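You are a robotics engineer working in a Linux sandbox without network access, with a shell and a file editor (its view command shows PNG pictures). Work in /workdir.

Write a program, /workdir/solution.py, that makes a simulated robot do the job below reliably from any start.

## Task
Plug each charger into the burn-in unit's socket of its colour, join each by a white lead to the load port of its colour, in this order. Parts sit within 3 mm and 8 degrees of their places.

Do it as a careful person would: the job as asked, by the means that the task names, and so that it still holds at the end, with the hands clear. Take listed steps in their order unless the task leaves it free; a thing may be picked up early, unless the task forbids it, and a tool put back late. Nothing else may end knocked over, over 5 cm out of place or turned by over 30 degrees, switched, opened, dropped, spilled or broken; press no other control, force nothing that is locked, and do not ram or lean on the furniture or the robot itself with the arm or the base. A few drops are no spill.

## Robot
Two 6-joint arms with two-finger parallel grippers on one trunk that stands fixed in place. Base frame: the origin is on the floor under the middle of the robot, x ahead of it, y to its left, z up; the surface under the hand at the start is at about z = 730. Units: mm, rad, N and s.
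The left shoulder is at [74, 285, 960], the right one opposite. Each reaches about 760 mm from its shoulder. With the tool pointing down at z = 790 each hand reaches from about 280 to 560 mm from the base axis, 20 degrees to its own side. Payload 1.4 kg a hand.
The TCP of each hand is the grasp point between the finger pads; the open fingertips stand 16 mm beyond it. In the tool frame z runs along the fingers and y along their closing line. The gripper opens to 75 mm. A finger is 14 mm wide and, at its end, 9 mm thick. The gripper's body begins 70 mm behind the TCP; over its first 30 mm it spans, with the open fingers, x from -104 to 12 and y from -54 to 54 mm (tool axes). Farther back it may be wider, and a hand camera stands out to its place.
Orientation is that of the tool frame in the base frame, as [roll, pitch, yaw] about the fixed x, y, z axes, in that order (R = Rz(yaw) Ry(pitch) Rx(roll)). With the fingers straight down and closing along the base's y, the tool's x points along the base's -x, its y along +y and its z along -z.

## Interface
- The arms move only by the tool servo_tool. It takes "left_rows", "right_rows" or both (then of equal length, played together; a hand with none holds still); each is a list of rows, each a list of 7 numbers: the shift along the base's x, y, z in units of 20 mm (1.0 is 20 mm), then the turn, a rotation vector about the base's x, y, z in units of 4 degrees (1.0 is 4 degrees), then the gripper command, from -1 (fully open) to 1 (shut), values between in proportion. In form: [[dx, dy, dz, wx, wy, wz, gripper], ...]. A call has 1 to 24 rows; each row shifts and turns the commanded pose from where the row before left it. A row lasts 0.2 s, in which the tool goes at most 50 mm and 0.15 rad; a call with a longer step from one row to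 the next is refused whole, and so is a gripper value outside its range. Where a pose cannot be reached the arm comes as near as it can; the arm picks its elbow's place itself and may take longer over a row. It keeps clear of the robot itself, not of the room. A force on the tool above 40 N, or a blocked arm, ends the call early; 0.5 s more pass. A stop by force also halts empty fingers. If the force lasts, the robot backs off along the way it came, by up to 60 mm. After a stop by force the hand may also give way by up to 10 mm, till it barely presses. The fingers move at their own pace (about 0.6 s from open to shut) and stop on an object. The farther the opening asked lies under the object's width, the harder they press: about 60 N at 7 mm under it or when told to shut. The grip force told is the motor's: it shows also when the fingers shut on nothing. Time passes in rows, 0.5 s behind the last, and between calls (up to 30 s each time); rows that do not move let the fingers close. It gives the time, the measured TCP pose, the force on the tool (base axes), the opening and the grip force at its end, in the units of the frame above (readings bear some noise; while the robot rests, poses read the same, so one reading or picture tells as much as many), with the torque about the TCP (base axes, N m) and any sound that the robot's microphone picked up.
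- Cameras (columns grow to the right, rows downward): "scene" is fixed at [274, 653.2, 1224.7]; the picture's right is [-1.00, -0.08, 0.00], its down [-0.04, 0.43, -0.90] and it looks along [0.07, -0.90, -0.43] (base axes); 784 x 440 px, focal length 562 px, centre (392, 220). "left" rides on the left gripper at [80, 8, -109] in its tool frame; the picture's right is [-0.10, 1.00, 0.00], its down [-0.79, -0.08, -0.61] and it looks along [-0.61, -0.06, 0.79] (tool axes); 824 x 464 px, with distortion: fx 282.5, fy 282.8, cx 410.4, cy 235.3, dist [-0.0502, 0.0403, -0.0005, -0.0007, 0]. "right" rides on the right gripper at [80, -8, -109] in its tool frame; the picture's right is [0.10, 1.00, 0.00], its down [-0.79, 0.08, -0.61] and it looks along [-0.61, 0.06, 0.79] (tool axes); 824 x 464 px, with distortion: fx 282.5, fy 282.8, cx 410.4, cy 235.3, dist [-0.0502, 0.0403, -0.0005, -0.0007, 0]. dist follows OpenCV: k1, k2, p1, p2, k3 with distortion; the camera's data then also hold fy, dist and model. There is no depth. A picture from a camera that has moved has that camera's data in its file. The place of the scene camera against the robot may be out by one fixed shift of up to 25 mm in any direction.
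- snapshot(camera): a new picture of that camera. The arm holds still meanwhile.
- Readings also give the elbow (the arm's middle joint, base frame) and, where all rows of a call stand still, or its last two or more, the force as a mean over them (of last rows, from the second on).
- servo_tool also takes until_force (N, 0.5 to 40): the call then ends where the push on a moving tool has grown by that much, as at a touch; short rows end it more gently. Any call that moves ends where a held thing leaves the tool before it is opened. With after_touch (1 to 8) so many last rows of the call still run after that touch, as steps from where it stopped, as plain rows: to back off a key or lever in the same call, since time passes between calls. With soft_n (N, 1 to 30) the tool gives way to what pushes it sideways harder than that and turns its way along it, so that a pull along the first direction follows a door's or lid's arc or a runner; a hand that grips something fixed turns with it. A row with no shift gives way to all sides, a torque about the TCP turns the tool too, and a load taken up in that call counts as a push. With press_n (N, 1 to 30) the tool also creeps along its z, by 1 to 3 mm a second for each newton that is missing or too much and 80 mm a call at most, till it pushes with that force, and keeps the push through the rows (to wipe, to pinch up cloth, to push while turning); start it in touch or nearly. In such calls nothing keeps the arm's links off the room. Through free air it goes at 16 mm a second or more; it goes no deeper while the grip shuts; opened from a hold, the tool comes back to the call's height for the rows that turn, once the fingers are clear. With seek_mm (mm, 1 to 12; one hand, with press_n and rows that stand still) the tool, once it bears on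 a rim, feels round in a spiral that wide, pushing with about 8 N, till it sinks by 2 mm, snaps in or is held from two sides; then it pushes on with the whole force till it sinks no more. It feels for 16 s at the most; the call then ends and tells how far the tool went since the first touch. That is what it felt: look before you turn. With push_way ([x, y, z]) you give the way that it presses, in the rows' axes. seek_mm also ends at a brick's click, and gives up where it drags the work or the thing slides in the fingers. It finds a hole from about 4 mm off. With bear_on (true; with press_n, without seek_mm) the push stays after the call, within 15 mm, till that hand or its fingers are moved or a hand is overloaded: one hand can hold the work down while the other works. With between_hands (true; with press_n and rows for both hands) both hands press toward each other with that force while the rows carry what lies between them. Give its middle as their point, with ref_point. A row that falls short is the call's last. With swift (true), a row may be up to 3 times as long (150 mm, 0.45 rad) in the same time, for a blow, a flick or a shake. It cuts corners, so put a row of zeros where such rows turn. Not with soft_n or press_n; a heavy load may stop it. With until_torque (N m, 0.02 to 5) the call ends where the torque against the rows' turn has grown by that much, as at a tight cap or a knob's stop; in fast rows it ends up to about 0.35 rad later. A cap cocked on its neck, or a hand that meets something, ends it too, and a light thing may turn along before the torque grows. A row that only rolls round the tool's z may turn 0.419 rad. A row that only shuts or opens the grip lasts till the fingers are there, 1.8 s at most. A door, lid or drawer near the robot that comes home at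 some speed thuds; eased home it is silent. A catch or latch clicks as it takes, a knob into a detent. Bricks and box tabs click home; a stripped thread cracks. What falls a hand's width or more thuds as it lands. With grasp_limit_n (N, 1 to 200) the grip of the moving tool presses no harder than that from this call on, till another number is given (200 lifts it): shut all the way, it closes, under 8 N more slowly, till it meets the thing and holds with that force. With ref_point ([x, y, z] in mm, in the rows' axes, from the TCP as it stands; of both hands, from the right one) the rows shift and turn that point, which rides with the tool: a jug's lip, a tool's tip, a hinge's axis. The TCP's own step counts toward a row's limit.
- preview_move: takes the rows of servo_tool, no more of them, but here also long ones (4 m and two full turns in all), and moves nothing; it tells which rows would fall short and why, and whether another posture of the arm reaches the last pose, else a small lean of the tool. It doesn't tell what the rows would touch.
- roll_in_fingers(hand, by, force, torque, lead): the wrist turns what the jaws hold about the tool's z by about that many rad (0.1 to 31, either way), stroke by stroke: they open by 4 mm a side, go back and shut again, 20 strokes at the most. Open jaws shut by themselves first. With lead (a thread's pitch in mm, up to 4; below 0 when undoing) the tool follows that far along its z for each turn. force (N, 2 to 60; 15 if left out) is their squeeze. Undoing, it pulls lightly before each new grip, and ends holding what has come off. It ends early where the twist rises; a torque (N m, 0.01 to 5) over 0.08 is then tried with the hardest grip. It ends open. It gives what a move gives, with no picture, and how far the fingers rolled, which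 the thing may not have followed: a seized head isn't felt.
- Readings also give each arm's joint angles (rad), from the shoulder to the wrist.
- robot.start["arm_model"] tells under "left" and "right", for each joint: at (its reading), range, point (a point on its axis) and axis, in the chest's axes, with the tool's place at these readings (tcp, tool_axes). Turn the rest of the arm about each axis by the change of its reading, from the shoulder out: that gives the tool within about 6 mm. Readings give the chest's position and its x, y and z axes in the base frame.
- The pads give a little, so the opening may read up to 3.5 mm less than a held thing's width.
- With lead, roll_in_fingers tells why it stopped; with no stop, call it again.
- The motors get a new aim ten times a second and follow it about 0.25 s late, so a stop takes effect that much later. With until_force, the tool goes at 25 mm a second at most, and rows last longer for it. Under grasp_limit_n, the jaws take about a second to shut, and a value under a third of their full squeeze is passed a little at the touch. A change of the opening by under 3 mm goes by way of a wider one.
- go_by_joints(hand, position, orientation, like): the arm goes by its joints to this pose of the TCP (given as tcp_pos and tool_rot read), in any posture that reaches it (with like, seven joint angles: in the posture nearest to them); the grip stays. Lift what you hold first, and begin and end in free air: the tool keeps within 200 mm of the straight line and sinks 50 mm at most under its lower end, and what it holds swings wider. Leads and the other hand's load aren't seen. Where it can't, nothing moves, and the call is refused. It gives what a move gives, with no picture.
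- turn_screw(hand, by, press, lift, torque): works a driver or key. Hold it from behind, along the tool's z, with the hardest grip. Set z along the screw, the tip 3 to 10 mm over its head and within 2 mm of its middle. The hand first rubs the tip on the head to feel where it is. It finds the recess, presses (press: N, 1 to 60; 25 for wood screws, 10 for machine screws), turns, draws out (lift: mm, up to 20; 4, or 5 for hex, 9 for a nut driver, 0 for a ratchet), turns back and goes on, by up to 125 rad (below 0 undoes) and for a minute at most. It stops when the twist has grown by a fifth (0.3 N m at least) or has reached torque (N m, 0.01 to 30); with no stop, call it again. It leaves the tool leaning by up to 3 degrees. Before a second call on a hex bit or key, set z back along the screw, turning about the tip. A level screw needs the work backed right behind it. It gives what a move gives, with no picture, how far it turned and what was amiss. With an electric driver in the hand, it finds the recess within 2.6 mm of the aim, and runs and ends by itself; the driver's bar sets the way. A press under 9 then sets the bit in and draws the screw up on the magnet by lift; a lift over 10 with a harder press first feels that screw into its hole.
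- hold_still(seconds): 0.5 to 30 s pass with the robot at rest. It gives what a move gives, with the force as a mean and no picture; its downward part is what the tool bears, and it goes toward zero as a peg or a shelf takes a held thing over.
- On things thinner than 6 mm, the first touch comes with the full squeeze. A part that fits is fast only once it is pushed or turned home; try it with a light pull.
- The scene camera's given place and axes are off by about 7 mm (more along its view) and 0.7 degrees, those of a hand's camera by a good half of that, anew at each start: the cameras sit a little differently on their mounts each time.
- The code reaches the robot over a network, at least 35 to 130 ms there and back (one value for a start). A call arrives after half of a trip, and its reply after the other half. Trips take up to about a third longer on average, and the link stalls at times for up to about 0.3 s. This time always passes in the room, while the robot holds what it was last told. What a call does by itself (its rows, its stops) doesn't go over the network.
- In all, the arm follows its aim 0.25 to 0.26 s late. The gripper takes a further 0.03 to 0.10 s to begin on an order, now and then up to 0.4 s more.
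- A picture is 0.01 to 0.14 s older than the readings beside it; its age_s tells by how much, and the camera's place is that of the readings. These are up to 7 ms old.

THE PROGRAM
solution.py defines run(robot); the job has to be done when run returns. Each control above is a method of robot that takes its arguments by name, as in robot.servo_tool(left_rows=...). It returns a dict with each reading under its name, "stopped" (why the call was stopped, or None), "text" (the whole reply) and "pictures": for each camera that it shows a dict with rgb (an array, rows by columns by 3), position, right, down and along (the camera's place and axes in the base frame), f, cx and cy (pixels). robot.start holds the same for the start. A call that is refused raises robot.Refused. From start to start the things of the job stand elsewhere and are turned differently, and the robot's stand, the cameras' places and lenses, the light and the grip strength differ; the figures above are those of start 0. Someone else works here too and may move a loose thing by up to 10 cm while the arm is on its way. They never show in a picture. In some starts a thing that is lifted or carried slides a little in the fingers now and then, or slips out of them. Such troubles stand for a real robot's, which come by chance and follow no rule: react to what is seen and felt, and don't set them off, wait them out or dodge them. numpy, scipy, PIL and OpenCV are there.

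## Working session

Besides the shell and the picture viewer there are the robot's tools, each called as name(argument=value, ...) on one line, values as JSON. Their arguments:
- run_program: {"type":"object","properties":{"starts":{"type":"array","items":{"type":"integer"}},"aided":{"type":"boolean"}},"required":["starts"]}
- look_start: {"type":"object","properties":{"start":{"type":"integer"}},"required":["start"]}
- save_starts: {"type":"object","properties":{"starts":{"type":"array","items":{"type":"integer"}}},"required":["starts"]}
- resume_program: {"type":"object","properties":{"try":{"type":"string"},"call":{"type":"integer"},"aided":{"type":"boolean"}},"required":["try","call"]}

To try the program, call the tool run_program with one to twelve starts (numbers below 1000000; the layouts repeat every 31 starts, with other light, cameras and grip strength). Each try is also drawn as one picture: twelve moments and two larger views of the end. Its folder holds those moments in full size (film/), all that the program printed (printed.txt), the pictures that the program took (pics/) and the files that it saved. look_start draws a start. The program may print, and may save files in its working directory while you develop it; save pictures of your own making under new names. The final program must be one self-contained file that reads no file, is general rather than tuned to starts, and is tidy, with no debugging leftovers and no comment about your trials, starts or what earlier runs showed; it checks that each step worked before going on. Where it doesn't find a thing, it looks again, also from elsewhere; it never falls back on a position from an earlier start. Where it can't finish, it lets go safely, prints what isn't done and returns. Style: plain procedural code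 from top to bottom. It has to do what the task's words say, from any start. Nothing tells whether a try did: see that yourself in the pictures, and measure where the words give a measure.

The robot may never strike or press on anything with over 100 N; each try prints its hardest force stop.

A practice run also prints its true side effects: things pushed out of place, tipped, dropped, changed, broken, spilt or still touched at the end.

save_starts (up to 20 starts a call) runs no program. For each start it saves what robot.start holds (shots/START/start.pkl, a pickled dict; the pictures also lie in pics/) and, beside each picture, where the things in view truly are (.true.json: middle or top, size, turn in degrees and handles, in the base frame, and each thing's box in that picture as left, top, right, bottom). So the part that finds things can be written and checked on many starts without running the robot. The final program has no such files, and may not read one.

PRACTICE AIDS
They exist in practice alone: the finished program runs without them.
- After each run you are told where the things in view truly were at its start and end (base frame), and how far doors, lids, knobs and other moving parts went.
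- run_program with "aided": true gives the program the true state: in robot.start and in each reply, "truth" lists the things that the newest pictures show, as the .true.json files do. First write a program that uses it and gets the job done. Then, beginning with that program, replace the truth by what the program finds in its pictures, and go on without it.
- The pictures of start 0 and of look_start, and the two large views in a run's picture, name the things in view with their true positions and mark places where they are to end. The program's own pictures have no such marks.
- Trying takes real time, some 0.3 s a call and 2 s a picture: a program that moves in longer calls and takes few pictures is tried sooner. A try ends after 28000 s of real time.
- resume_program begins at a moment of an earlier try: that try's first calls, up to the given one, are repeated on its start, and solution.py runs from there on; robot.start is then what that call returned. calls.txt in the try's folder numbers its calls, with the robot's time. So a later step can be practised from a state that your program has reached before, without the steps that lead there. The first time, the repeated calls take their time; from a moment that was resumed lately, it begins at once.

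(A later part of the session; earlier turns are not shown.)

```bash
cd /workdir && cat dev/vis.py dev/find.py
```

```text
import cv2
import numpy as np
from scipy.optimize import linear_sum_assignment
from scipy.spatial.transform import Rotation

# ---------------------------------------------------------------- poses

def pose(shift=(0, 0, 0), turn=(0, 0, 0)):
    """A 4 x 4 pose from a shift (mm) and a rotation vector (degrees)."""
    T = np.eye(4)
    T[:3, :3] = Rotation.from_rotvec(np.array(turn, float), degrees=True).as_matrix()
    T[:3, 3] = shift
    return T


def inv(T):
    return np.linalg.inv(T)


def apply(T, points):
    return np.asarray(points, float) @ T[:3, :3].T + T[:3, 3]


def six(T):
    """Shift and rotation vector of a pose, as six numbers."""
    return np.r_[T[:3, 3], Rotation.from_matrix(T[:3, :3]).as_rotvec(degrees=True)]


def raised(T, height):
    return pose((0, 0, height)) @ T


def heading_of(T):
    return np.degrees(np.arctan2(T[1, 0], T[0, 0]))


def unit_length(v):
    return v / np.maximum(np.linalg.norm(v, axis=-1, keepdims=True), 1e-9)

# ---------------------------------------------------------------- pictures

def project(pic, points):
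    """Pixels of points given in the camera's frame."""
    z = np.maximum(points[..., 2], 5.0)
    x, y = np.clip(points[..., 0] / z, -3, 3), np.clip(points[..., 1] / z, -3, 3)
    k1, k2, p1, p2, k3 = pic["dist"]
    r2 = x * x + y * y
    radial = 1 + r2 * (k1 + r2 * (k2 + r2 * k3))
    u = x * radial + 2 * p1 * x * y + p2 * (r2 + 2 * x * x)
    v = y * radial + p1 * (r2 + 2 * y * y) + 2 * p2 * x * y
    return np.stack([pic["f"] * u + pic["cx"] - 0.5, pic["fy"] * v + pic["cy"] - 0.5], -1)


def rays(pic, pixels):
    """Directions of sight through pixels, in the camera's frame."""
    lens = np.array([[pic["f"], 0, pic["cx"] - 0.5], [0, pic["fy"], pic["cy"] - 0.5], [0, 0, 1]])
    flat = cv2.undistortPoints(np.array(pixels, float).reshape(-1, 1, 2), lens, np.array(pic["dist"], float))
    return np.c_[flat.reshape(-1, 2), np.ones(len(flat))]


def sample(image, pixels):
    """Values of an image at a two-dimensional array of pixels."""
    pixels = pixels.astype(np.float32)
    return cv2.remap(image, pixels[..., 0], pixels[..., 1], cv2.INTER_CUBIC, borderMode=cv2.BORDER_REPLICATE)


def in_view(pic, pixels):
    """Which pixels lie in the picture and aren't hidden by the hand."""
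    rows, columns = pic["clear"].shape
    u, v = np.moveaxis(np.clip(np.round(pixels), 0, (columns - 1, rows - 1)).astype(int), -1, 0)
    return pic["clear"][v, u]


def add_layers(pic):
    """Grey images in each of which one kind of surface stands out bright."""
    rgb = cv2.GaussianBlur(pic["rgb"].astype(np.float32), (0, 0), 0.6)
    r, g, b = cv2.split(rgb)
    low, high = np.minimum(np.minimum(r, g), b), np.maximum(np.maximum(r, g), b)
    mat = np.median(r[:150] / (g[:150] + 1))
    pic["light"] = np.median(high[:150]) + 1
    pic["on mat"] = (r < (mat + 1) / 2 * g) & (b < g)
    pic["layers"] = {"white": low, "off mat": 2 * np.maximum(r - mat * g, 0), "bright": high, "dark": -high,
                     "yellow": r - b, "orange": r - b, "pink": r - g, "purple": b - g, "blue": b - g}
    pic["clear"] = np.pad(np.ones(np.subtract(g.shape, 6), bool), 3)


def paint(image, pixels, value):
    cv2.fillConvexPoly(image, cv2.convexHull(np.round(pixels).astype(np.int32)), float(value))


def hide(pic, bodies):
    """Mark what convex bodies cover; their corners are in the camera's frame."""
    hidden = np.zeros(pic["clear"].shape, np.uint8)
    for corners in bodies:
        paint(hidden, project(pic, corners), 1)
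    pic["clear"] = pic["clear"] & (cv2.dilate(hidden, np.ones((3, 3))) == 0)


def hide_hand(pic, tool, opening):
    fingers = [(part + (0, opening / 2, 0)) * (1, side, 1) for part in (FINGERTIP, FINGER_ROOT) for side in (-1, 1)]
    hide(pic, [apply(tool, corners) for corners in fingers + [PALM]])

# ---------------------------------------------------------------- outlines

def rectangle(x, y, z, width, height, corner, step, hole=False):
    """Points on the straight sides of a rectangle across x, and their outward directions."""
    points, outward = [], []
    for side in (-1, 1):
        for length, along, out in ((width, (0, 1, 0), (0, 0, side * height / 2)), (height, (0, 0, 1), (0, side * width / 2, 0))):
            n = max(2, round((length - 2 * corner) / step))
            t = ((np.arange(n) + 0.5) / n - 0.5) * (length - 2 * corner)
            points.append(np.add((x, y, z), out) + np.outer(t, along))
            outward.append(np.tile(np.sign(out), (n, 1)))
    return np.vstack(points), np.vstack(outward) * (-1.0 if hole else 1.0)


def flat_edges(pic, T, points, outward):
    """Edges that are drawn on a face across x: their points and their outward directions in the picture."""
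    here = project(pic, apply(T, points))
    along = project(pic, apply(T, points + 0.1 * np.cross(outward, (1, 0, 0)))) - here
    out = project(pic, apply(T, points + 0.1 * outward)) - here
    normals = unit_length(along[:, ::-1] * (1, -1))
    return points, normals * np.sign(np.sum(normals * out, 1))[:, None]


def silhouette(pic, T, vertices, step=1.5):
    """The outline of a convex body: its points and their outward directions in the picture."""
    pixels = project(pic, apply(T, vertices))
    ring = cv2.convexHull(pixels.astype(np.float32), returnPoints=False).ravel()
    sides = np.roll(pixels[ring], -1, 0) - pixels[ring]
    lengths = np.linalg.norm(sides, axis=1)
    ends = np.cumsum(lengths)
    at = np.linspace(0, ends[-1], int(np.clip(ends[-1] / step, 12, 300)), endpoint=False)
    k = np.searchsorted(ends, at, side="right")
    rest = ((ends[k] - at) / lengths[k])[:, None]
    points = vertices[ring[k]] * rest + vertices[np.roll(ring, -1)[k]] * (1 - rest)
    return points, unit_length(sides[k][:, ::-1] * (1, -1))


def rounded_body(rings, width, height, corner):
    """Vertices of a body along x with a rounded cross-section; rings holds (x, inset)."""
    angles = np.radians(np.linspace(0, 90, 7 if corner > 4 else 4))
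    vertices = []
    for x, inset in rings:
        radius = max(corner - inset, 0.0)
        y = width / 2 - inset - radius + radius * np.cos(angles)
        z = height / 2 - inset - radius + radius * np.sin(angles)
        vertices += [np.c_[np.full(len(y), x), sy * y, sz * z] for sy in (-1, 1) for sz in (-1, 1)]
    return np.vstack(vertices)


def find_edges(pic, layer, pixels, normals, reach):
    """For each outline point: how far out the layer drops most steeply, and by how much per pixel."""
    steps = np.arange(-reach - 1, reach + 1.01, 0.5)
    profile = sample(pic["layers"][layer], pixels[:, None] + steps[:, None] * normals[:, None])
    drop = profile[:, :-2] - profile[:, 2:]
    peak = (drop[:, 1:-1] >= drop[:, :-2]) & (drop[:, 1:-1] > drop[:, 2:])
    steps = steps[2:-2]
    merit = drop[:, 1:-1] * peak * (1 - 0.5 * (steps / reach) ** 2)
    if layer in ("white", "off mat"):
        merit = merit / (profile[:, 4:] + 10)
    k = np.argmax(merit, axis=1)
    i = np.arange(len(k))
    before, top, after = drop[i, k], drop[i, k + 1], drop[i, k + 2]
    between = np.clip(0.5 * (before - after) / np.minimum(before - 2 * top + after, -1e-6), -1, 1)
    return steps[k] + 0.5 * between, top * peak[i, k] * in_view(pic, pixels)


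def fit(pic, outline, T, expected, spread, reaches=(4, 3, 2, 1.5)):
    """Refine the pose T of a thing in the camera's frame till its outline lies on the picture's edges.

    The thing is expected at a pose, give or take spread (mm and degrees, in its own axes).
    Returns the pose and the share of the outline that agrees with the picture.
    """
    nudges = [pose(v[:3], v[3:]) for v in 0.01 * np.eye(6)]
    spread = np.array(spread, float)
    for reach in reaches:
        points, normals, targets, weights, shown = [], [], [], [], 0
        for layer, X, N in outline(pic, T):
            if len(X):
                pixels = project(pic, apply(T, X))
                shift, drop = find_edges(pic, layer, pixels, N, reach)
                shown += in_view(pic, pixels).sum()
                points.append(X), normals.append(N), targets.append(pixels + shift[:, None] * N)
                weights.append(np.clip((drop - 2.5) / 6, 0, 1))
        X, N, target, weight = np.vstack(points), np.vstack(normals), np.vstack(targets), np.concatenate(weights)
        for scale in (reach / 2, reach / 4, max(reach / 6, 0.35)):
            pixels = project(pic, apply(T, X))
            miss = np.sum((target - pixels) * N, 1)
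            J = np.stack([np.sum((project(pic, apply(T @ d, X)) - pixels) * N, 1) / 0.01 for d in nudges], 1)
            w = weight / (1 + (miss / scale) ** 2) ** 2
            step = np.linalg.solve(J.T @ (J * w[:, None]) + np.diag(spread ** -2),
                                   J.T @ (w * miss) - six(inv(expected) @ T) / spread ** 2)
            T = T @ pose(step[:3], step[3:])
    return T, np.sum(weight * (np.abs(miss) < 0.7)) / max(shown, 30)


def best_of(fits):
    return max(fits, key=lambda result: result[1])

# ---------------------------------------------------------------- the things' shapes

BAY_PITCH = 104.0
LOAD_OFFSET = -48.1
PORT_HEIGHT = 26.7
UNIT_LEFT, UNIT_RIGHT, UNIT_TOP = 250, -290, 74.3
BAYS = [(2 - k) * BAY_PITCH for k in range(5)]
HUES = {"orange": 26, "yellow": 50, "blue": 218, "purple": 276, "pink": 342}
CHARGER_LENGTH = 44.1
PLUG_LENGTH = 25.0
SIZES = {"charger": (38.0, 20.0), "wide": (17.0, 11.0), "narrow": (13.0, 10.0)}
LENGTHS = {"charger": CHARGER_LENGTH, "wide": PLUG_LENGTH, "narrow": PLUG_LENGTH}
TIPS = {"charger": 16.0, "wide": 9.0, "narrow": 6.5}


def joined(pieces):
    return np.vstack([p[0] for p in pieces]), np.vstack([p[1] for p in pieces])


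PLATE_EDGES = joined([edge for y in BAYS for edge in (
    rectangle(0, y, PORT_HEIGHT, 46.4, 26.5, 4.5, 4), rectangle(0, y + LOAD_OFFSET, PORT_HEIGHT, 20.5, 16.2, 3, 3),
    rectangle(0, y - 6.35, PORT_HEIGHT, 2.7, 7.6, 1, 3, True), rectangle(0, y + 6.35, PORT_HEIGHT, 2.7, 7.6, 1, 3, True),
    rectangle(0, y + LOAD_OFFSET, PORT_HEIGHT, 9.65, 3.6, 1.2, 2, True))]
    + [(np.array([(0, y, UNIT_TOP) for y in range(-284, 250, 7)]), np.tile((0, 0, -1.0), (77, 1)))])
PANEL_EDGES = joined([rectangle(0, y - 18.1, PORT_HEIGHT + 4.15, 96.2, 52.0, 5, 6) for y in BAYS])
CHARGER_BODY = rounded_body([(0, 2), (-0.6, 0.6), (-2, 0), (3 - CHARGER_LENGTH, 0)], 39.1, 20.1, 10.05)
CHARGER_CAP = rounded_body([(3 - CHARGER_LENGTH, 1.3), (0.5 - CHARGER_LENGTH, 1.3), (-CHARGER_LENGTH, 1.8)], 39.1, 20.1, 10.05)
CHARGER_PORT = rectangle(-CHARGER_LENGTH, 0, 0, 13.0, 5.3, 0.7, 0.7, True)
PLUG_RINGS = [(0, 1.5), (-0.45, 0.45), (-1.5, 0), (1.5 - PLUG_LENGTH, 0), (0.45 - PLUG_LENGTH, 0.45), (-PLUG_LENGTH, 1.5)]
PLUG_BODIES = {kind: rounded_body(PLUG_RINGS, *SIZES[kind], 1.5) for kind in ("wide", "narrow")}
PLUG_TIPS = {"wide": rounded_body([(0, 0), (8.6, 0)], 11.8, 4.5, 0.3), "narrow": rounded_body([(0, 0), (6.4, 0)], 8.2, 2.5, 1.2)}
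PLUG_TAIL = rounded_body([(-PLUG_LENGTH, 0), (-PLUG_LENGTH - 10, 0.9)], 7, 7, 3.5)
FINGERTIP = np.array([(6.5, 0, 16), (6.5, 2.6, 16), (-6.5, 0, 16), (-6.5, 2.6, 16), (-21, 0, -8), (8.5, 0, -8), (8.5, 8, -8)])
FINGER_ROOT = np.array([(-21, 0, -8), (8.5, 0, -8), (8.5, 8, -8), (11, 22, -45), (13, 22, -72), (13, 0, -72), (-70, 0, -60)])
PALM = np.array([(x, y, z) for x, z in ((12, -70), (22, -115), (-20, -70)) for y in (-37, 37)])


def box_of(kind, margin=0.0):
    """The corners of a part's body, whose front is at x = 0."""
    y, z = np.divide(SIZES[kind], 2) + margin
    return np.array([(x, sy * y, sz * z) for x in (margin, -LENGTHS[kind] - margin) for sy in (-1, 1) for sz in (-1, 1)])


def without(pic, unit, parts):
    """The picture less what some parts cover; unit is the unit's pose in the camera's frame."""
    rest = dict(pic)
    hide(rest, [apply(unit @ part["pose"], box_of(part["kind"], 1.5)) for part in parts])
    return rest


def unit_outline(pic, T):
    return [("white", *flat_edges(pic, T, *PLATE_EDGES)), ("bright", *flat_edges(pic, T, *PANEL_EDGES))]


def charger_outline(colour):
    def outline(pic, T):
        X, N = silhouette(pic, T, CHARGER_BODY)
        body = X[:, 0] > 3.5 - CHARGER_LENGTH
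        if inv(T)[0, 3] > -CHARGER_LENGTH - 10:
            return [(colour, X, N)]
        Y, M = silhouette(pic, T, CHARGER_CAP)
        cap = Y[:, 0] < 0.6 - CHARGER_LENGTH
        return [(colour, X[body], N[body]), ("white", Y[cap], M[cap]), ("white", *flat_edges(pic, T, *CHARGER_PORT))]
    return outline


def plug_outline(kind, layer):
    def outline(pic, T):
        pieces = [silhouette(pic, T, body, 1.2) for body in (PLUG_BODIES[kind], PLUG_TIPS[kind], PLUG_TAIL)]
        pixels = [project(pic, apply(T, X)) for X, N in pieces]
        edges = []
        for k, (X, N) in enumerate(pieces):
            free = X[:, 0] > -PLUG_LENGTH - 8
            for j in {0, 1, 2} - {k}:
                outside = np.max(pixels[k] @ pieces[j][1].T - np.sum(pixels[j] * pieces[j][1], 1), axis=1)
                free &= outside > (1 if k else -0.7)
            edges.append((X[free], N[free]))
        return [(layer, *joined(edges))]
    return outline


def outline_of(thing, layer="white"):
    return charger_outline(thing["colour"]) if thing["kind"] == "charger" else plug_outline(thing["kind"], layer)


def finger_outline(opening):
    def outline(pic, T):
        edges = [silhouette(pic, T, (FINGERTIP + (0, opening / 2, 0)) * (1, side, 1), 0.7) for side in (-1, 1)]
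        return [("dark", X[X[:, 2] > -5], N[X[:, 2] > -5]) for X, N in edges]
    return outline


def slide_onto(pic, outline, T, span, rolls=(0,)):
    """Swing a pose about the camera, by up to span degrees, to where its outline meets the most edges."""
    swings = np.arange(-span, span + 0.1, 0.5)
    turns = np.array([(a, b, c) for a in swings for b in swings for c in rolls])
    score = -0.1 * np.sum(turns ** 2, 1)
    for layer, X, N in outline(pic, T):
        pixels = project(pic, apply(T, X))
        seen = in_view(pic, pixels)
        if seen.any():
            per_degree = np.array([project(pic, apply(pose(turn=axis) @ T, X[seen])) - pixels[seen] for axis in np.eye(3)])
            spots, image = pixels[seen] + np.tensordot(turns, per_degree, 1), pic["layers"][layer]
            score += np.clip(sample(image, spots - 1.6 * N[seen]) - sample(image, spots + 1.6 * N[seen]), -10, 20).sum(1)
    return pose(turn=turns[np.argmax(score)]) @ T


def told_camera(pic):
    """The camera's pose in the base frame, as the robot tells it."""
    T = pose(pic["position"])
    T[:3, :3] = Rotation.from_matrix(np.column_stack([pic["right"], pic["down"], pic["along"]])).as_matrix()
    return T


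def socket_plates(pic, facing):
    """Middles, in the camera's frame, of the pale plates that show two slots."""
    found = []
    for level in np.geomspace(30, 220, 14):
        contours, tree = cv2.findContours(np.uint8(pic["layers"]["white"] > level), cv2.RETR_CCOMP, cv2.CHAIN_APPROX_NONE)
        holes = np.bincount(tree[0][:, 3] + 1, minlength=len(contours) + 1)[1:] if contours else []
        for k in np.flatnonzero(np.equal(holes, 2)):
            sight = rays(pic, contours[k])
            hull = cv2.convexHull(np.float32(sight[:, :2]))
            area = cv2.contourArea(np.float32(sight[:, :2]))
            if area * pic["f"] ** 2 > 200 and area > 0.9 * cv2.contourArea(hull):
                m = cv2.moments(hull)
                ray = np.array([m["m10"] / m["m00"], m["m01"] / m["m00"], 1])
                place = ray * np.sqrt(1130 * abs(ray @ facing) / area)
                if all(np.linalg.norm(place - other) > 40 for other in found):
                    found.append(place)
    return found


def search_unit(pic):
    """The unit's pose in the camera's frame, found without knowing where it stands, and how well it fits."""
    ahead, left, up = told_camera(pic)[:3, :3]
    plates = sorted(socket_plates(pic, ahead), key=lambda p: -p @ left)
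    best = (None, 0.0)
    for k, first in enumerate(plates):
        for last in plates[k + 1:]:
            apart = np.linalg.norm(first - last) / BAY_PITCH
            bays = round(apart)
            y = unit_length(first - last)
            if not 1 <= bays <= 4 or abs(apart / bays - 1) > 0.12 or y @ left < 0.85:
                continue
            T = np.eye(4)
            x = unit_length(np.cross(y, up))
            T[:3, :3] = np.column_stack([x, y, np.cross(x, y)])
            for bay in BAYS[:5 - bays]:
                T[:3, 3] = first * bays / apart - T[:3, :3] @ (0, bay, PORT_HEIGHT)
                best = best_of([best, fit(pic, unit_outline, T, T, (30, 30, 30, 5, 5, 8), (5, 3, 2, 1.5))])
    return best

# ---------------------------------------------------------------- finding things on the table

MAP_CORNER = np.array([-380, -420])
MAP_POINTS = np.dstack(np.mgrid[0:380, 0:860]) + MAP_CORNER
MAP_X, MAP_Y = MAP_POINTS[..., 0], MAP_POINTS[..., 1]


def top_view(pic, image, height):
    """An image laid onto a level plane: one cell a millimetre, rows along the unit's x, columns along its y."""
    points = apply(inv(pic["camera"]), np.dstack([MAP_POINTS, np.full(MAP_X.shape, height)]))
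    pixels = project(pic, points)
    seen = in_view(pic, pixels) & (np.linalg.norm(points, axis=2) < np.minimum(2.2 * points[..., 2], 520))
    return sample(np.float32(image), pixels) * seen


def on_map(image, points):
    """Values of a map under points of the unit's frame."""
    cells = np.clip(np.round(points[..., :2] - MAP_CORNER), 0, np.subtract(MAP_X.shape, 1)).astype(int)
    return image[cells[..., 0], cells[..., 1]]


def paleness(pic):
    """From 0 on the mat to 1 on white things, whatever the light."""
    surround = cv2.medianBlur(np.uint8(pic["layers"]["bright"]), 61).astype(np.float32)
    return np.clip(pic["layers"]["white"] / np.clip(surround, 0.6 * pic["light"], 1.3 * pic["light"]) - 0.7, 0, 1)


def lying(kind, x, y, heading):
    return pose((x, y, SIZES[kind][1] / 2), (0, 0, heading))


def middle_of(thing):
    return apply(thing["pose"], (-LENGTHS[thing["kind"]] / 2, 0, 0))


def best_lying(pic, guesses):
    """Of several guesses at a lying thing, the one that fits the picture best, with its pose refined."""
    results = []
    for guess in guesses:
        length = LENGTHS[guess["kind"]]
        expected = inv(pic["camera"]) @ guess["pose"] @ pose((length / 2, 0, 0))
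        T, share = fit(pic, outline_of(guess, "off mat"), expected, expected, (15, 15, 0.7, 0.5, 0.5, 12), (6, 5, 4, 3, 2, 1.5))
        axis = project(pic, apply(T, np.linspace((-length - 20, 0, 0), (20, 0, 0), 20)))
        merit = share * (1 + in_view(pic, axis).mean()) / 2
        if guess["kind"] == "charger":  # Its white cap tells the back from the front.
            cap = project(pic, apply(T, np.linspace((1 - length, -8, 8.5), (1 - length, 8, 8.5), 9)))[None]
            low, high = (sample(pic["layers"][layer], cap) for layer in ("white", "bright"))
            merit += 0.5 * np.mean(np.clip((2 * low - high) / pic["light"], 0, 1) * in_view(pic, cap))
        results.append(dict(guess, pose=pic["camera"] @ T, share=share, merit=merit))
    return max(results, key=lambda thing: thing["merit"])


def plug_pattern(heading):
    """What a plug and the first of its cable look like from above, about the middle of its body."""
    x, y = np.moveaxis(np.dstack(np.mgrid[-36:37, -36:37]) @ pose(turn=(0, 0, heading))[:2, :2], 2, 0)
    y = np.abs(y)
    body, cable = (np.abs(x) < 12) & (y < 5.5), (x < -13) & (x > -32) & (y < 2.5)
    around = (np.abs(x) < 12) & (y > 12) & (y < 16) | (x < -19) & (x > -32) & (y > 6) & (y < 11) | (x > 26) & (x < 34) & (y < 6)
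    return np.float32(0.65 * body / body.sum() + 0.35 * cable / cable.sum() - 0.7 * around / around.sum())


def find_plugs(pic):
    """The plugs that lie in view."""
    pale = top_view(pic, paleness(pic), 7)
    matches = np.array([cv2.filter2D(pale, -1, plug_pattern(heading)) for heading in range(0, 360, 10)])
    best = matches.max(0)
    found = []
    for i, j in np.argwhere((best > 0.7) & (best == cv2.dilate(best, np.ones((13, 13)))) & (MAP_X < -12)):
        heading = 10 * np.argmax(matches[:, i, j])
        found.append(best_lying(pic, [{"kind": kind, "pose": lying(kind, *MAP_POINTS[i, j], heading)} for kind in PLUG_BODIES]))
    return found


def hue_offset(rgb, hue):
    hsv = cv2.cvtColor(np.float32(rgb), cv2.COLOR_RGB2HSV)
    return np.where(hsv[..., 1] > 0.2, np.abs((hsv[..., 0] - hue + 180) % 360 - 180), 180)


def find_chargers(pic, colour):
    """The chargers of a colour that lie in view."""
    patches = (top_view(pic, hue_offset(pic["rgb"], HUES[colour]) < 18, 14) > 0.5) & (MAP_X < -8) & (MAP_Y < UNIT_LEFT + 90)
    patches = cv2.morphologyEx(np.uint8(patches), cv2.MORPH_OPEN, np.ones((9, 9)))
    stats, middles = cv2.connectedComponentsWithStats(patches)[2:]
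    found = []
    for area, middle in zip(stats[1:, cv2.CC_STAT_AREA], middles[1:, ::-1] + MAP_CORNER):
        if 700 < area < 4000:
            found.append(best_lying(pic, [{"kind": "charger", "colour": colour, "pose": lying("charger", *middle, heading)}
                                          for heading in range(0, 360, 30)]))
            top = np.array([[(x, y, 10) for x in range(-34, -8, 4) for y in range(-9, 10, 3)]])
            pixels = project(pic, apply(inv(pic["camera"]) @ found[-1]["pose"], top))
            found[-1]["rgb"] = sample(pic["rgb"], pixels)[:, np.argsort(~in_view(pic, pixels)[0], kind="stable")[:25]]
    return found


def one_of_each(chargers, colours):
    """The chargers that best go with these colours, each given its colour."""
    offsets = np.reshape([np.median(hue_offset(thing["rgb"], HUES[colour])) for thing in chargers for colour in colours], (len(chargers), len(colours)))
    merits = np.reshape([thing["merit"] for thing in chargers], (-1, 1))
    pairs = zip(*linear_sum_assignment(np.minimum(offsets, 30) ** 2 - 500 * merits))
    return [dict(chargers[i], colour=colours[j]) for i, j in pairs if offsets[i, j] < 22]


def bay_colours(pic):
    """The colour of each bay's panel, from left to right."""
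    spots = np.array([[(0, y + across, up) for across in range(-60, 25, 3) for up in (39, 53)] for y in BAYS])
    pixels = project(pic, apply(inv(pic["camera"]), spots))
    rgb, seen = sample(pic["rgb"], pixels), in_view(pic, pixels)
    votes = np.array([np.sum((hue_offset(rgb, hue) < 16) & seen, 1) for hue in HUES.values()])
    return [list(HUES)[k] for k in linear_sum_assignment(votes.T, maximize=True)[1]]


def cable_tracks(pic, plug, shortest=175, longest=285):
    """Where smooth white tracks end that start at a plug, unless told of about a lead's length: x, y, heading and cost."""
    pale = cv2.GaussianBlur(top_view(pic, paleness(pic), 2), (0, 0), 1)
    eye = pic["camera"][:3, 3]
    behind = apply(plug, [(-PLUG_LENGTH - 6, 0, 0), (-PLUG_LENGTH - 10, 0, 0)]) - eye
    first, second = (eye + behind * (2 - eye[2]) / behind[:, 2:])[:, :2]
    tracks = np.array([[*second, np.arctan2(*(second - first)[::-1]), 0]])
    bends = np.radians([-28, -14, -6, 0, 6, 14, 28])
    ends = []
    for length in range(0, longest, 3):
        bend = np.tile(bends, len(tracks))
        tracks = np.repeat(tracks, len(bends), 0)
        tracks[:, 2] += bend
        tracks[:, :2] += 3 * np.c_[np.cos(tracks[:, 2]), np.sin(tracks[:, 2])]
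        tracks[:, 3] += 1 - np.minimum(on_map(pale, tracks) / 0.6, 1) + 4 * bend ** 2
        tracks = tracks[np.argsort(tracks[:, 3])]
        distinct = np.unique(np.round(tracks[:, :3] / (2, 2, 0.2)), axis=0, return_index=True)[1]
        tracks = tracks[np.sort(distinct)[:800]]
        if length > shortest:
            ends.append(tracks)
    return np.vstack(ends)


def lead_cost(tracks, plug):
    """How far the best of these tracks is from being a cable that runs into this lying plug."""
    apart = np.linalg.norm(tracks[:, :2] - apply(plug, (-PLUG_LENGTH - 10, 0, 0))[:2], axis=1)
    askew = 1 - np.cos(tracks[:, 2] - np.radians(heading_of(plug)))
    return np.min(tracks[:, 3] + np.maximum(apart - 3, 0) / 2 + 10 * askew)


def paint_thing(image, thing, margin, value):
    corners = apply(thing["pose"], box_of(thing["kind"], margin))
    paint(image, (corners[:, :2] - MAP_CORNER)[:, ::-1], value)


def height_map(table, leave_out):
    """How high things stand on the table, all but one."""
    heights = table["clutter"].copy()
    for thing in sorted(table["lying"] + table["plugged"], key=lambda thing: thing["pose"][2, 3]):
        if thing is not leave_out:
            top = thing["pose"][2, 3] + SIZES[thing["kind"]][1] / 2
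            paint_thing(heights, thing, 1, top)
            if thing["kind"] != "charger":
                tail = apply(thing["pose"], PLUG_TAIL)[:, :2]
                if sum(other["colour"] == thing.get("colour") for other in table["plugged"]) == 3:
                    tail = np.vstack([tail, tail * (0, 1) - (130, 0)])  # A joined lead arches out from its sockets.
                paint(heights, (tail - MAP_CORNER)[:, ::-1], top - 2)
    return heights


def read_table(pics, colours, plugged):
    """What pictures from above show: the lying things, the bare mat and the height of whatever else is there."""
    found = []
    pics = [without(pic, inv(pic["camera"]), plugged) for pic in pics]
    for pic in pics:
        finds = find_plugs(pic) + [thing for colour in colours for thing in find_chargers(pic, colour)]
        finds = [thing for thing in finds if thing["share"] > 0.4 and thing["merit"] > (0.8 if "colour" in thing else 0.55)]
        cables = top_view(without(pic, inv(pic["camera"]), finds), paleness(pic), 2) > 0.6
        found += [dict(thing, cables=cables) for thing in finds]
    things = []
    for thing in sorted(found, key=lambda t: -t["merit"]):
        others = things + [part for part in plugged if part["kind"] == "charger"]
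        apart = [np.linalg.norm((middle_of(thing) - middle_of(other))[:2]) / SIZES[other["kind"]][0] for other in others]
        if min(apart, default=1) > 0.75:
            things.append(thing)
    chargers = one_of_each([thing for thing in things if thing["kind"] == "charger"], colours)
    things = chargers + [thing for thing in things if thing["kind"] != "charger"]
    seen = np.any([top_view(pic, pic["clear"], 0) > 0.5 for pic in pics], 0)
    bare = np.any([cv2.erode(top_view(pic, pic["on mat"], 0), np.ones((5, 5))) > 0.5 for pic in pics], 0)
    beside = (MAP_Y > UNIT_LEFT) | (MAP_Y < UNIT_RIGHT)
    bulky = cv2.morphologyEx(np.uint8(seen & ~bare & beside), cv2.MORPH_OPEN, np.ones((25, 25)))
    for thing in things:
        bulky[np.linalg.norm(MAP_POINTS - middle_of(thing)[:2], axis=2) < 40] = 0
    clutter = bulky * (30 + cv2.distanceTransform(bulky, cv2.DIST_L2, 3))
    clutter[-1, ~beside[-1]] = UNIT_TOP
    table = {"pics": pics, "lying": things, "plugged": plugged, "bare": bare, "clutter": clutter}
    P_("  table", show(table))  #D
    return table


def free_places(table, thing, near, least_x, keep_clear):
    """A few places with room for a thing and the fingers, best first, none before the sockets at keep_clear."""
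    kind, bare = thing["kind"], np.uint8(table["bare"])
    paint_thing(bare, dict(thing, pose=thing["pose"] @ pose((TIPS[kind], 0, 0))), 6, 1)
    paint_thing(bare, thing, 9, 1)
    bare[height_map(table, thing) > 0] = 0
    cost = np.linalg.norm((MAP_POINTS - near) * (1.5, 1), axis=2) + np.linalg.norm(MAP_POINTS - thing["pose"][:2, 3], axis=2) / 4
    for aside, ahead, penalty in ((21, 12, 50), (14, 6, 100), (4, 2, np.inf)):
        left, behind = int(SIZES[kind][0] / 2 + aside), int(LENGTHS[kind] + 4)
        kernel = np.ones((behind + int(TIPS[kind] + ahead), 2 * left))
        cost[cv2.erode(bare, kernel, anchor=(left, behind)) == 0] += penalty
    cost[(MAP_X < least_x) | (MAP_X > -28) | (MAP_Y > UNIT_LEFT - 22) | (MAP_Y < UNIT_RIGHT)] = np.inf
    for y in keep_clear:
        cost[(np.abs(MAP_Y - y) < 52) & (MAP_X > -105)] = np.inf
    places = []
    while len(places) < 6 and np.isfinite(cost.min()):
        places.append((cost.min(), MAP_POINTS.reshape(-1, 2)[np.argmin(cost)]))
        cost[np.linalg.norm(MAP_POINTS - places[-1][1], axis=2) < 35] = np.inf
    return places
```

```bash
cd /workdir && cat dev/ctl.py dev/rec.py dev/build.sh
```

```text
# ---------------------------------------------------------------- arms

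STIFFNESS = np.array([300, 300, 300, 300, 12, 12, 12]) * 1000.0
TRUNK_FRONT = 212.0


def tool_pose(shift, tilt, yaw=0.0):
    """The tool with its fingers down, leaning ahead by tilt."""
    return pose(shift, (0, 0, yaw)) @ pose(turn=(0, 180 - tilt, 0))


def take_readings(arm, reply):
    name = arm["name"]
    arm["read"] = pose(reply[name + "_tcp_pos"])
    arm["read"][:3, :3] = Rotation.from_euler("xyz", reply[name + "_tool_rot"]).as_matrix()
    arm["opening"] = reply[name + "_grip_width"]
    arm["angles"] = np.array(reply[name + "_joint angles"])
    arm["heard"] += str(reply.get("heard", ""))
    arm["time"] = reply["time_s"]
    arm["force"] = np.array(reply[name + "_contact_force"])  #D


def new_arm(robot, name, plugged):
    arm = {"robot": robot, "name": name, "side": 1 if name == "left" else -1, "plugged": plugged,
           "grip": -1.0, "fixes": [], "failed grasps": [], "heard": ""}
    take_readings(arm, robot.start)
    arm["aim"] = arm["read"]
    return arm


def row_between(arm, start, goal):
    return np.r_[(goal[:3, 3] - start[:3, 3]) / 20, six(goal @ inv(start))[3:] / 4, arm["grip"]]


def follow(arm, goals, step=30.0, **options):
    """Lead the command through poses in the base frame; False if the arm was stopped or fell short."""
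    rows = []
    for goal in goals:
        row = row_between(arm, arm["aim"], goal)
        n = int(1 + max(np.linalg.norm(row[:3]) * 20 / step, np.linalg.norm(row[3:6]) * 4 / 6))
        rows += [[*(row[:6] / n).tolist(), arm["grip"]]] * n
        arm["aim"] = goal
    for k in range(0, len(rows), 24):
        reply = arm["robot"].servo_tool(**{arm["name"] + "_rows": rows[k:k + 24]}, **options)
        take_readings(arm, reply)
        if reply["stopped"] or "out of reach" in reply["text"]:
            P_(arm["robot"].n, "   STOP", arm["name"], note(arm["robot"])[:200], arm["force"])  #D
            arm["aim"] = arm["read"]
            return False
    return True


def travel(arm, *goals, step=30.0):
    """Go from where the tool has got to through poses in the base frame, and come to rest at the last."""
    arm["aim"] = arm["read"]
    return follow(arm, goals + goals[-1:] * 2, step)


def set_opening(arm, opening, wait=True):
    arm["grip"] = float(np.clip(1 - opening / 37.5, -1, 1))
    if wait:
        follow(arm, [arm["aim"]] * 2)


def holds(arm):
    return arm["grip"] == 1 and arm["opening"] > 0.8


def note_fix(arm, true):
    """Remember where the tool truly was at this reading, and from all such pairs how the unit is turned."""
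    arm["fixes"].append((arm["read"], true))
    read, seen = (np.array([complex(*pair[k][:2, 3]) for pair in arm["fixes"]]) for k in (0, 1))
    by_sight = np.exp(1j * np.radians(six(true @ inv(arm["read"]))[5]))
    by_travel = np.vdot(read - read.mean(), seen - seen.mean())
    arm["heading"] = pose(turn=(0, 0, np.degrees(np.angle(by_travel + 3000 * by_sight))))[:3, :3]


def in_unit(arm):
    """Where the tool truly is in the unit's frame."""
    read, true = arm["fixes"][-1]
    result = pose(true[:3, 3] + arm["heading"] @ (arm["read"][:3, 3] - read[:3, 3]))
    result[:3, :3] = true[:3, :3] @ read[:3, :3].T @ arm["read"][:3, :3]
    return result


def in_base(arm, T):
    """The reading at which the tool truly stands at a pose in the unit's frame."""
    read, true = arm["fixes"][-1]
    result = pose(read[:3, 3] + arm["heading"].T @ (T[:3, 3] - true[:3, 3]))
    result[:3, :3] = read[:3, :3] @ true[:3, :3].T @ T[:3, :3]
    return result


def go(arm, *goals, step=30.0):
    """Go through poses in the unit's frame and come to rest at the last."""
    return travel(arm, *[in_base(arm, goal) for goal in goals], step=step)


def in_reach(arm, *goals):
    """Whether the arm gets through poses in the unit's frame, with some way to spare about the last."""
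    park(arm["other"])
    last = goals[-1]
    spare = [pose((x, y, 0)) @ pose(last[:3, 3], (0, 0, turn)) @ pose(-last[:3, 3]) @ last
             for x, y, turn in ((10, -10 * arm["side"], 6), (-8, 0, -6))]
    poses = [arm["read"]] + [in_base(arm, goal) for goal in [*goals, *spare]]
    if any((T @ arm["mount"])[0, 3] < TRUNK_FRONT for T in poses[1:-2]):
        return False
    rows = [row_between(arm, a, b).tolist() for a, b in zip(poses, poses[1:])]
    try:
        return "every row is in reach" in arm["robot"].preview_move(**{arm["name"] + "_rows": rows})["text"]
    except arm["robot"].Refused:
        return False


def rise(arm):
    """Draw the hand up, clear of all that is on the table."""
    height = in_unit(arm)[2, 3] if arm["fixes"] else np.inf
    if height < 90:
        go(arm, raised(in_unit(arm), 95 - height))


def park(arm):
    goal = tool_pose((300, 330 * arm["side"], 970), 0)
    for _ in range(3):
        if np.linalg.norm(arm["read"][:3, 3] - goal[:3, 3]) > 25:
            rise(arm)
            travel(arm, goal)


def touch_down(arm, goal):
    """Lower the hand to a pose in the unit's frame, the last of the way slowly, till it meets the table."""
    arm["aim"], goal = arm["read"], in_base(arm, goal)
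    heights = np.r_[np.linspace(max(arm["read"][2, 3] - goal[2, 3], 5), 5, 5), np.arange(4.4, -6.5, -0.6)]
    follow(arm, [raised(goal, height) for height in heights], until_force=6)


def chain(arm, angles):
    """The tool's pose at these joint angles, and each joint's axis with a point on it."""
    model = arm["robot"].start["arm_model"][arm["name"]]
    T, axes, points = np.eye(4), [], []
    for angle, at, point, axis in zip(angles, model["at"], model["point"], model["axis"]):
        axes.append(T[:3, :3] @ axis)
        points.append(apply(T, point))
        T = T @ pose(point, np.degrees(angle - at) * np.array(axis)) @ pose(-np.array(point))
    tool = pose(model["tcp"])
    tool[:3, :3] = np.transpose(model["tool_axes"])
    return T @ tool, np.array(axes), np.array(points)


def wound_up(arm, force, tip):
    """How far the command must lead the tool, in tool axes, for its soft joints to push with a force at a tip."""
    tool, axes, points = chain(arm, arm["angles"])
    torques = np.cross(axes, apply(tool, tip) - points) @ force
    torques[2] = 0
    return inv(tool) @ chain(arm, arm["angles"] + torques / STIFFNESS)[0]

# ---------------------------------------------------------------- looking

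def photo(arm):
    pic = dict(arm["robot"].snapshot(camera=arm["name"])["pictures"][arm["name"]])
    add_layers(pic)
    return pic


def look(arm):
    """A picture, with the camera's pose in the unit's frame as the unit's face shows it."""
    pic = photo(arm)
    hide_hand(pic, inv(arm["mount"]), arm["opening"])
    camera = in_unit(arm) @ arm["mount"]
    spread = (15, 15, 15, 2, 2 if camera[2, 3] > 75 else 0.05, 2)  # From low down the face hardly shows the pitch.
    searches = [((0, 0, 0), 1.5, (0,))] + [(shift, 5, range(-4, 5)) for shift in [(0, 0, 0), *10 * np.eye(3), *-10 * np.eye(3)]]
    T, share, enough = None, 0, 0.7 if holds(arm) else 0.92  # A held part hides some of the face.
    for shift, span, rolls in searches:
        start = slide_onto(pic, unit_outline, inv(pose(shift) @ camera), span, rolls)
        for _ in range(2):
            face = without(pic, start, arm["plugged"].values())
            start, agreed = fit(face, unit_outline, start, inv(camera), spread, (6, 4, 4, 3, 3, 2, 1.5))
            if T is None or agreed > share + 0.01:
                T, share = start, agreed
            if share > enough:
                break
        if share > enough:
            break
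    pic["fixed"] = share > 0.55
    if pic["fixed"]:
        note_fix(arm, inv(T) @ inv(arm["mount"]))
    pic["camera"] = in_unit(arm) @ arm["mount"]
    pic["note"] = "U%.2f %.1f" % (share, np.linalg.norm(inv(T)[:3, 3] - camera[:3, 3]))  #D
    return pic


def get_bearings(arm):
    """Find the unit, and where the camera truly sits on the hand; gives the picture, or None without the unit."""
    y, yaw = (40, -15) if arm["name"] == "left" else (-190, 0)
    for x, aside, z in ((380, 0, 890), (350, -60, 920), (400, 50, 880), (330, 0, 960)):
        travel(arm, tool_pose((x, y + aside, z), 50, yaw))
        pic = photo(arm)
        told = inv(told_camera(pic)) @ arm["read"]
        outline = finger_outline(arm["opening"])
        T, fingers = fit(pic, outline, slide_onto(pic, outline, told, 5), told, (8, 8, 8, 0.3, 0.3, 0.3), (4, 3, 2, 1.5))
        unit, share = search_unit(pic)
        P_("bearings %.2f %.2f" % (fingers, share), six(inv(T)))  #D
        if share > 0.75 and fingers > 0.35:
            arm["mount"], pic["camera"] = inv(T), inv(unit)
            note_fix(arm, inv(unit) @ T)
            return pic
    return None


def survey(arms, thorough):
    """Pictures of the table from above by the right hand's camera, from more places if thorough."""
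    arm = arms["right"]
    park(arms["left"])
    rise(arm)
    set_opening(arm, 0, wait=False)
    places = [(330, 190, 860), (300, 90, 890), (330, 0, 860), (300, -110, 890), (330, -220, 860)]
    pics = []
    for x, y, z in places if thorough else places[1::2]:
        goal = tool_pose((x, in_base(arm, pose((-260, y, 150)))[1, 3], z), 10)
        if travel(arm, goal) or travel(arm, goal):
            pics.append(look(arm))
    P_(arm["robot"].n, "t=%d SURVEY" % arm["robot"].t, [p["note"] for p in pics])  #D
    return [pic for pic in pics if pic["fixed"]] or [look(arm)]

import pickle, time, os, traceback
np.set_printoptions(precision=1, suppress=True, linewidth=250)
class Rec:
    def __init__(s,robot):
        s.robot=robot; s.start=robot.start; s.Refused=robot.Refused; s.log=[]; s.n=0; s.t=0; s.moved=None; s.last=robot.start
    def __getattr__(s,name):
        f=getattr(s.robot,name)
        def call(**k):
            r=f(**k); s.n+=1; s.last=r; s.t=r.get('time_s',s.t); s.moved=r if name=='servo_tool' else s.moved
            s.log.append((name,k,{a:(b if a!='pictures' else {c:{x:y for x,y in p.items() if x!='rgb'} for c,p in b.items()}) for a,b in r.items()}))
            if s.n>LIMIT[0]: raise SystemError('call limit')
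            return r
        return call
LIMIT=[1200]
def save_state(name,rb,**k):
    arms=k['arms']; k['arms']={h:{x:y for x,y in a.items() if x not in('robot','other')} for h,a in arms.items()}
    pickle.dump(k,open(name+'.pkl','wb')); P_('STATE',name,'call',rb.n)
def load_state(f,rb):
    k=pickle.load(open(f,'rb'))
    for a in k['arms'].values(): a['robot']=rb
    A=k['arms']; A['left']['other'],A['right']['other']=A['right'],A['left']
    return k
work=run
def run(robot):
    rb=Rec(robot)
    try: work(rb)
    except Exception: P_(traceback.format_exc()); print('EXC')
    finally: pickle.dump((dict(rb.start,pictures=None),rb.log),open('log.pkl','wb')); P_('END',rb.n,rb.t)
LOG=[]
def P_(*a):
    if not LOG: LOG.append(open('out.txt','w'))
    print(*a,file=LOG[0],flush=True)
def note(rb):
    return ' | '.join(l for l in rb.moved['text'].split('\n') if not l.startswith(('left_','right_','chest','right joints','left joints','time_s')))
NT=[0]
def show(table):
    NT[0]+=1
    pickle.dump(dict(table,lying=[{k:v for k,v in t.items() if k!='cables'} for t in table['lying']],pics=[{k:v for k,v in p.items() if k not in('layers','on mat')} for p in table['pics']],clutter=np.uint8(np.minimum(table['clutter'],255))),open('table%02d.pkl'%NT[0],'wb'))
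    return '#%d '%NT[0]+' '.join('%s(%d,%d,%d)%d'%(t.get('colour',t['kind'])[:2],*t['pose'][:2,3],heading_of(t['pose']),100*t['share']) for t in sorted(table['lying'],key=lambda t:(t['kind']!='charger',-t['pose'][1,3])))
def truth_near(arm,T):
    ts=[t for t in arm['robot'].last.get('truth',[]) if 'lead' not in t['name']]
    if not ts: return ''
    p=in_base(arm,T@pose((-12,0,0)))[:3,3]; t=min(ts,key=lambda t:np.linalg.norm(t['centre']-p))
    return '%s%s y%s t%s'%(t['name'][:2],[int(v) for v in t['centre']],t.get('yaw',0)+90,t.get('tilt')) if np.linalg.norm(t['centre']-p)<45 else ''
cd /workdir; cat dev/vis.py dev/find.py dev/ctl.py dev/act.py dev/rec.py $1 > solution.py; python -c "import ast;ast.parse(open('solution.py').read())"
```

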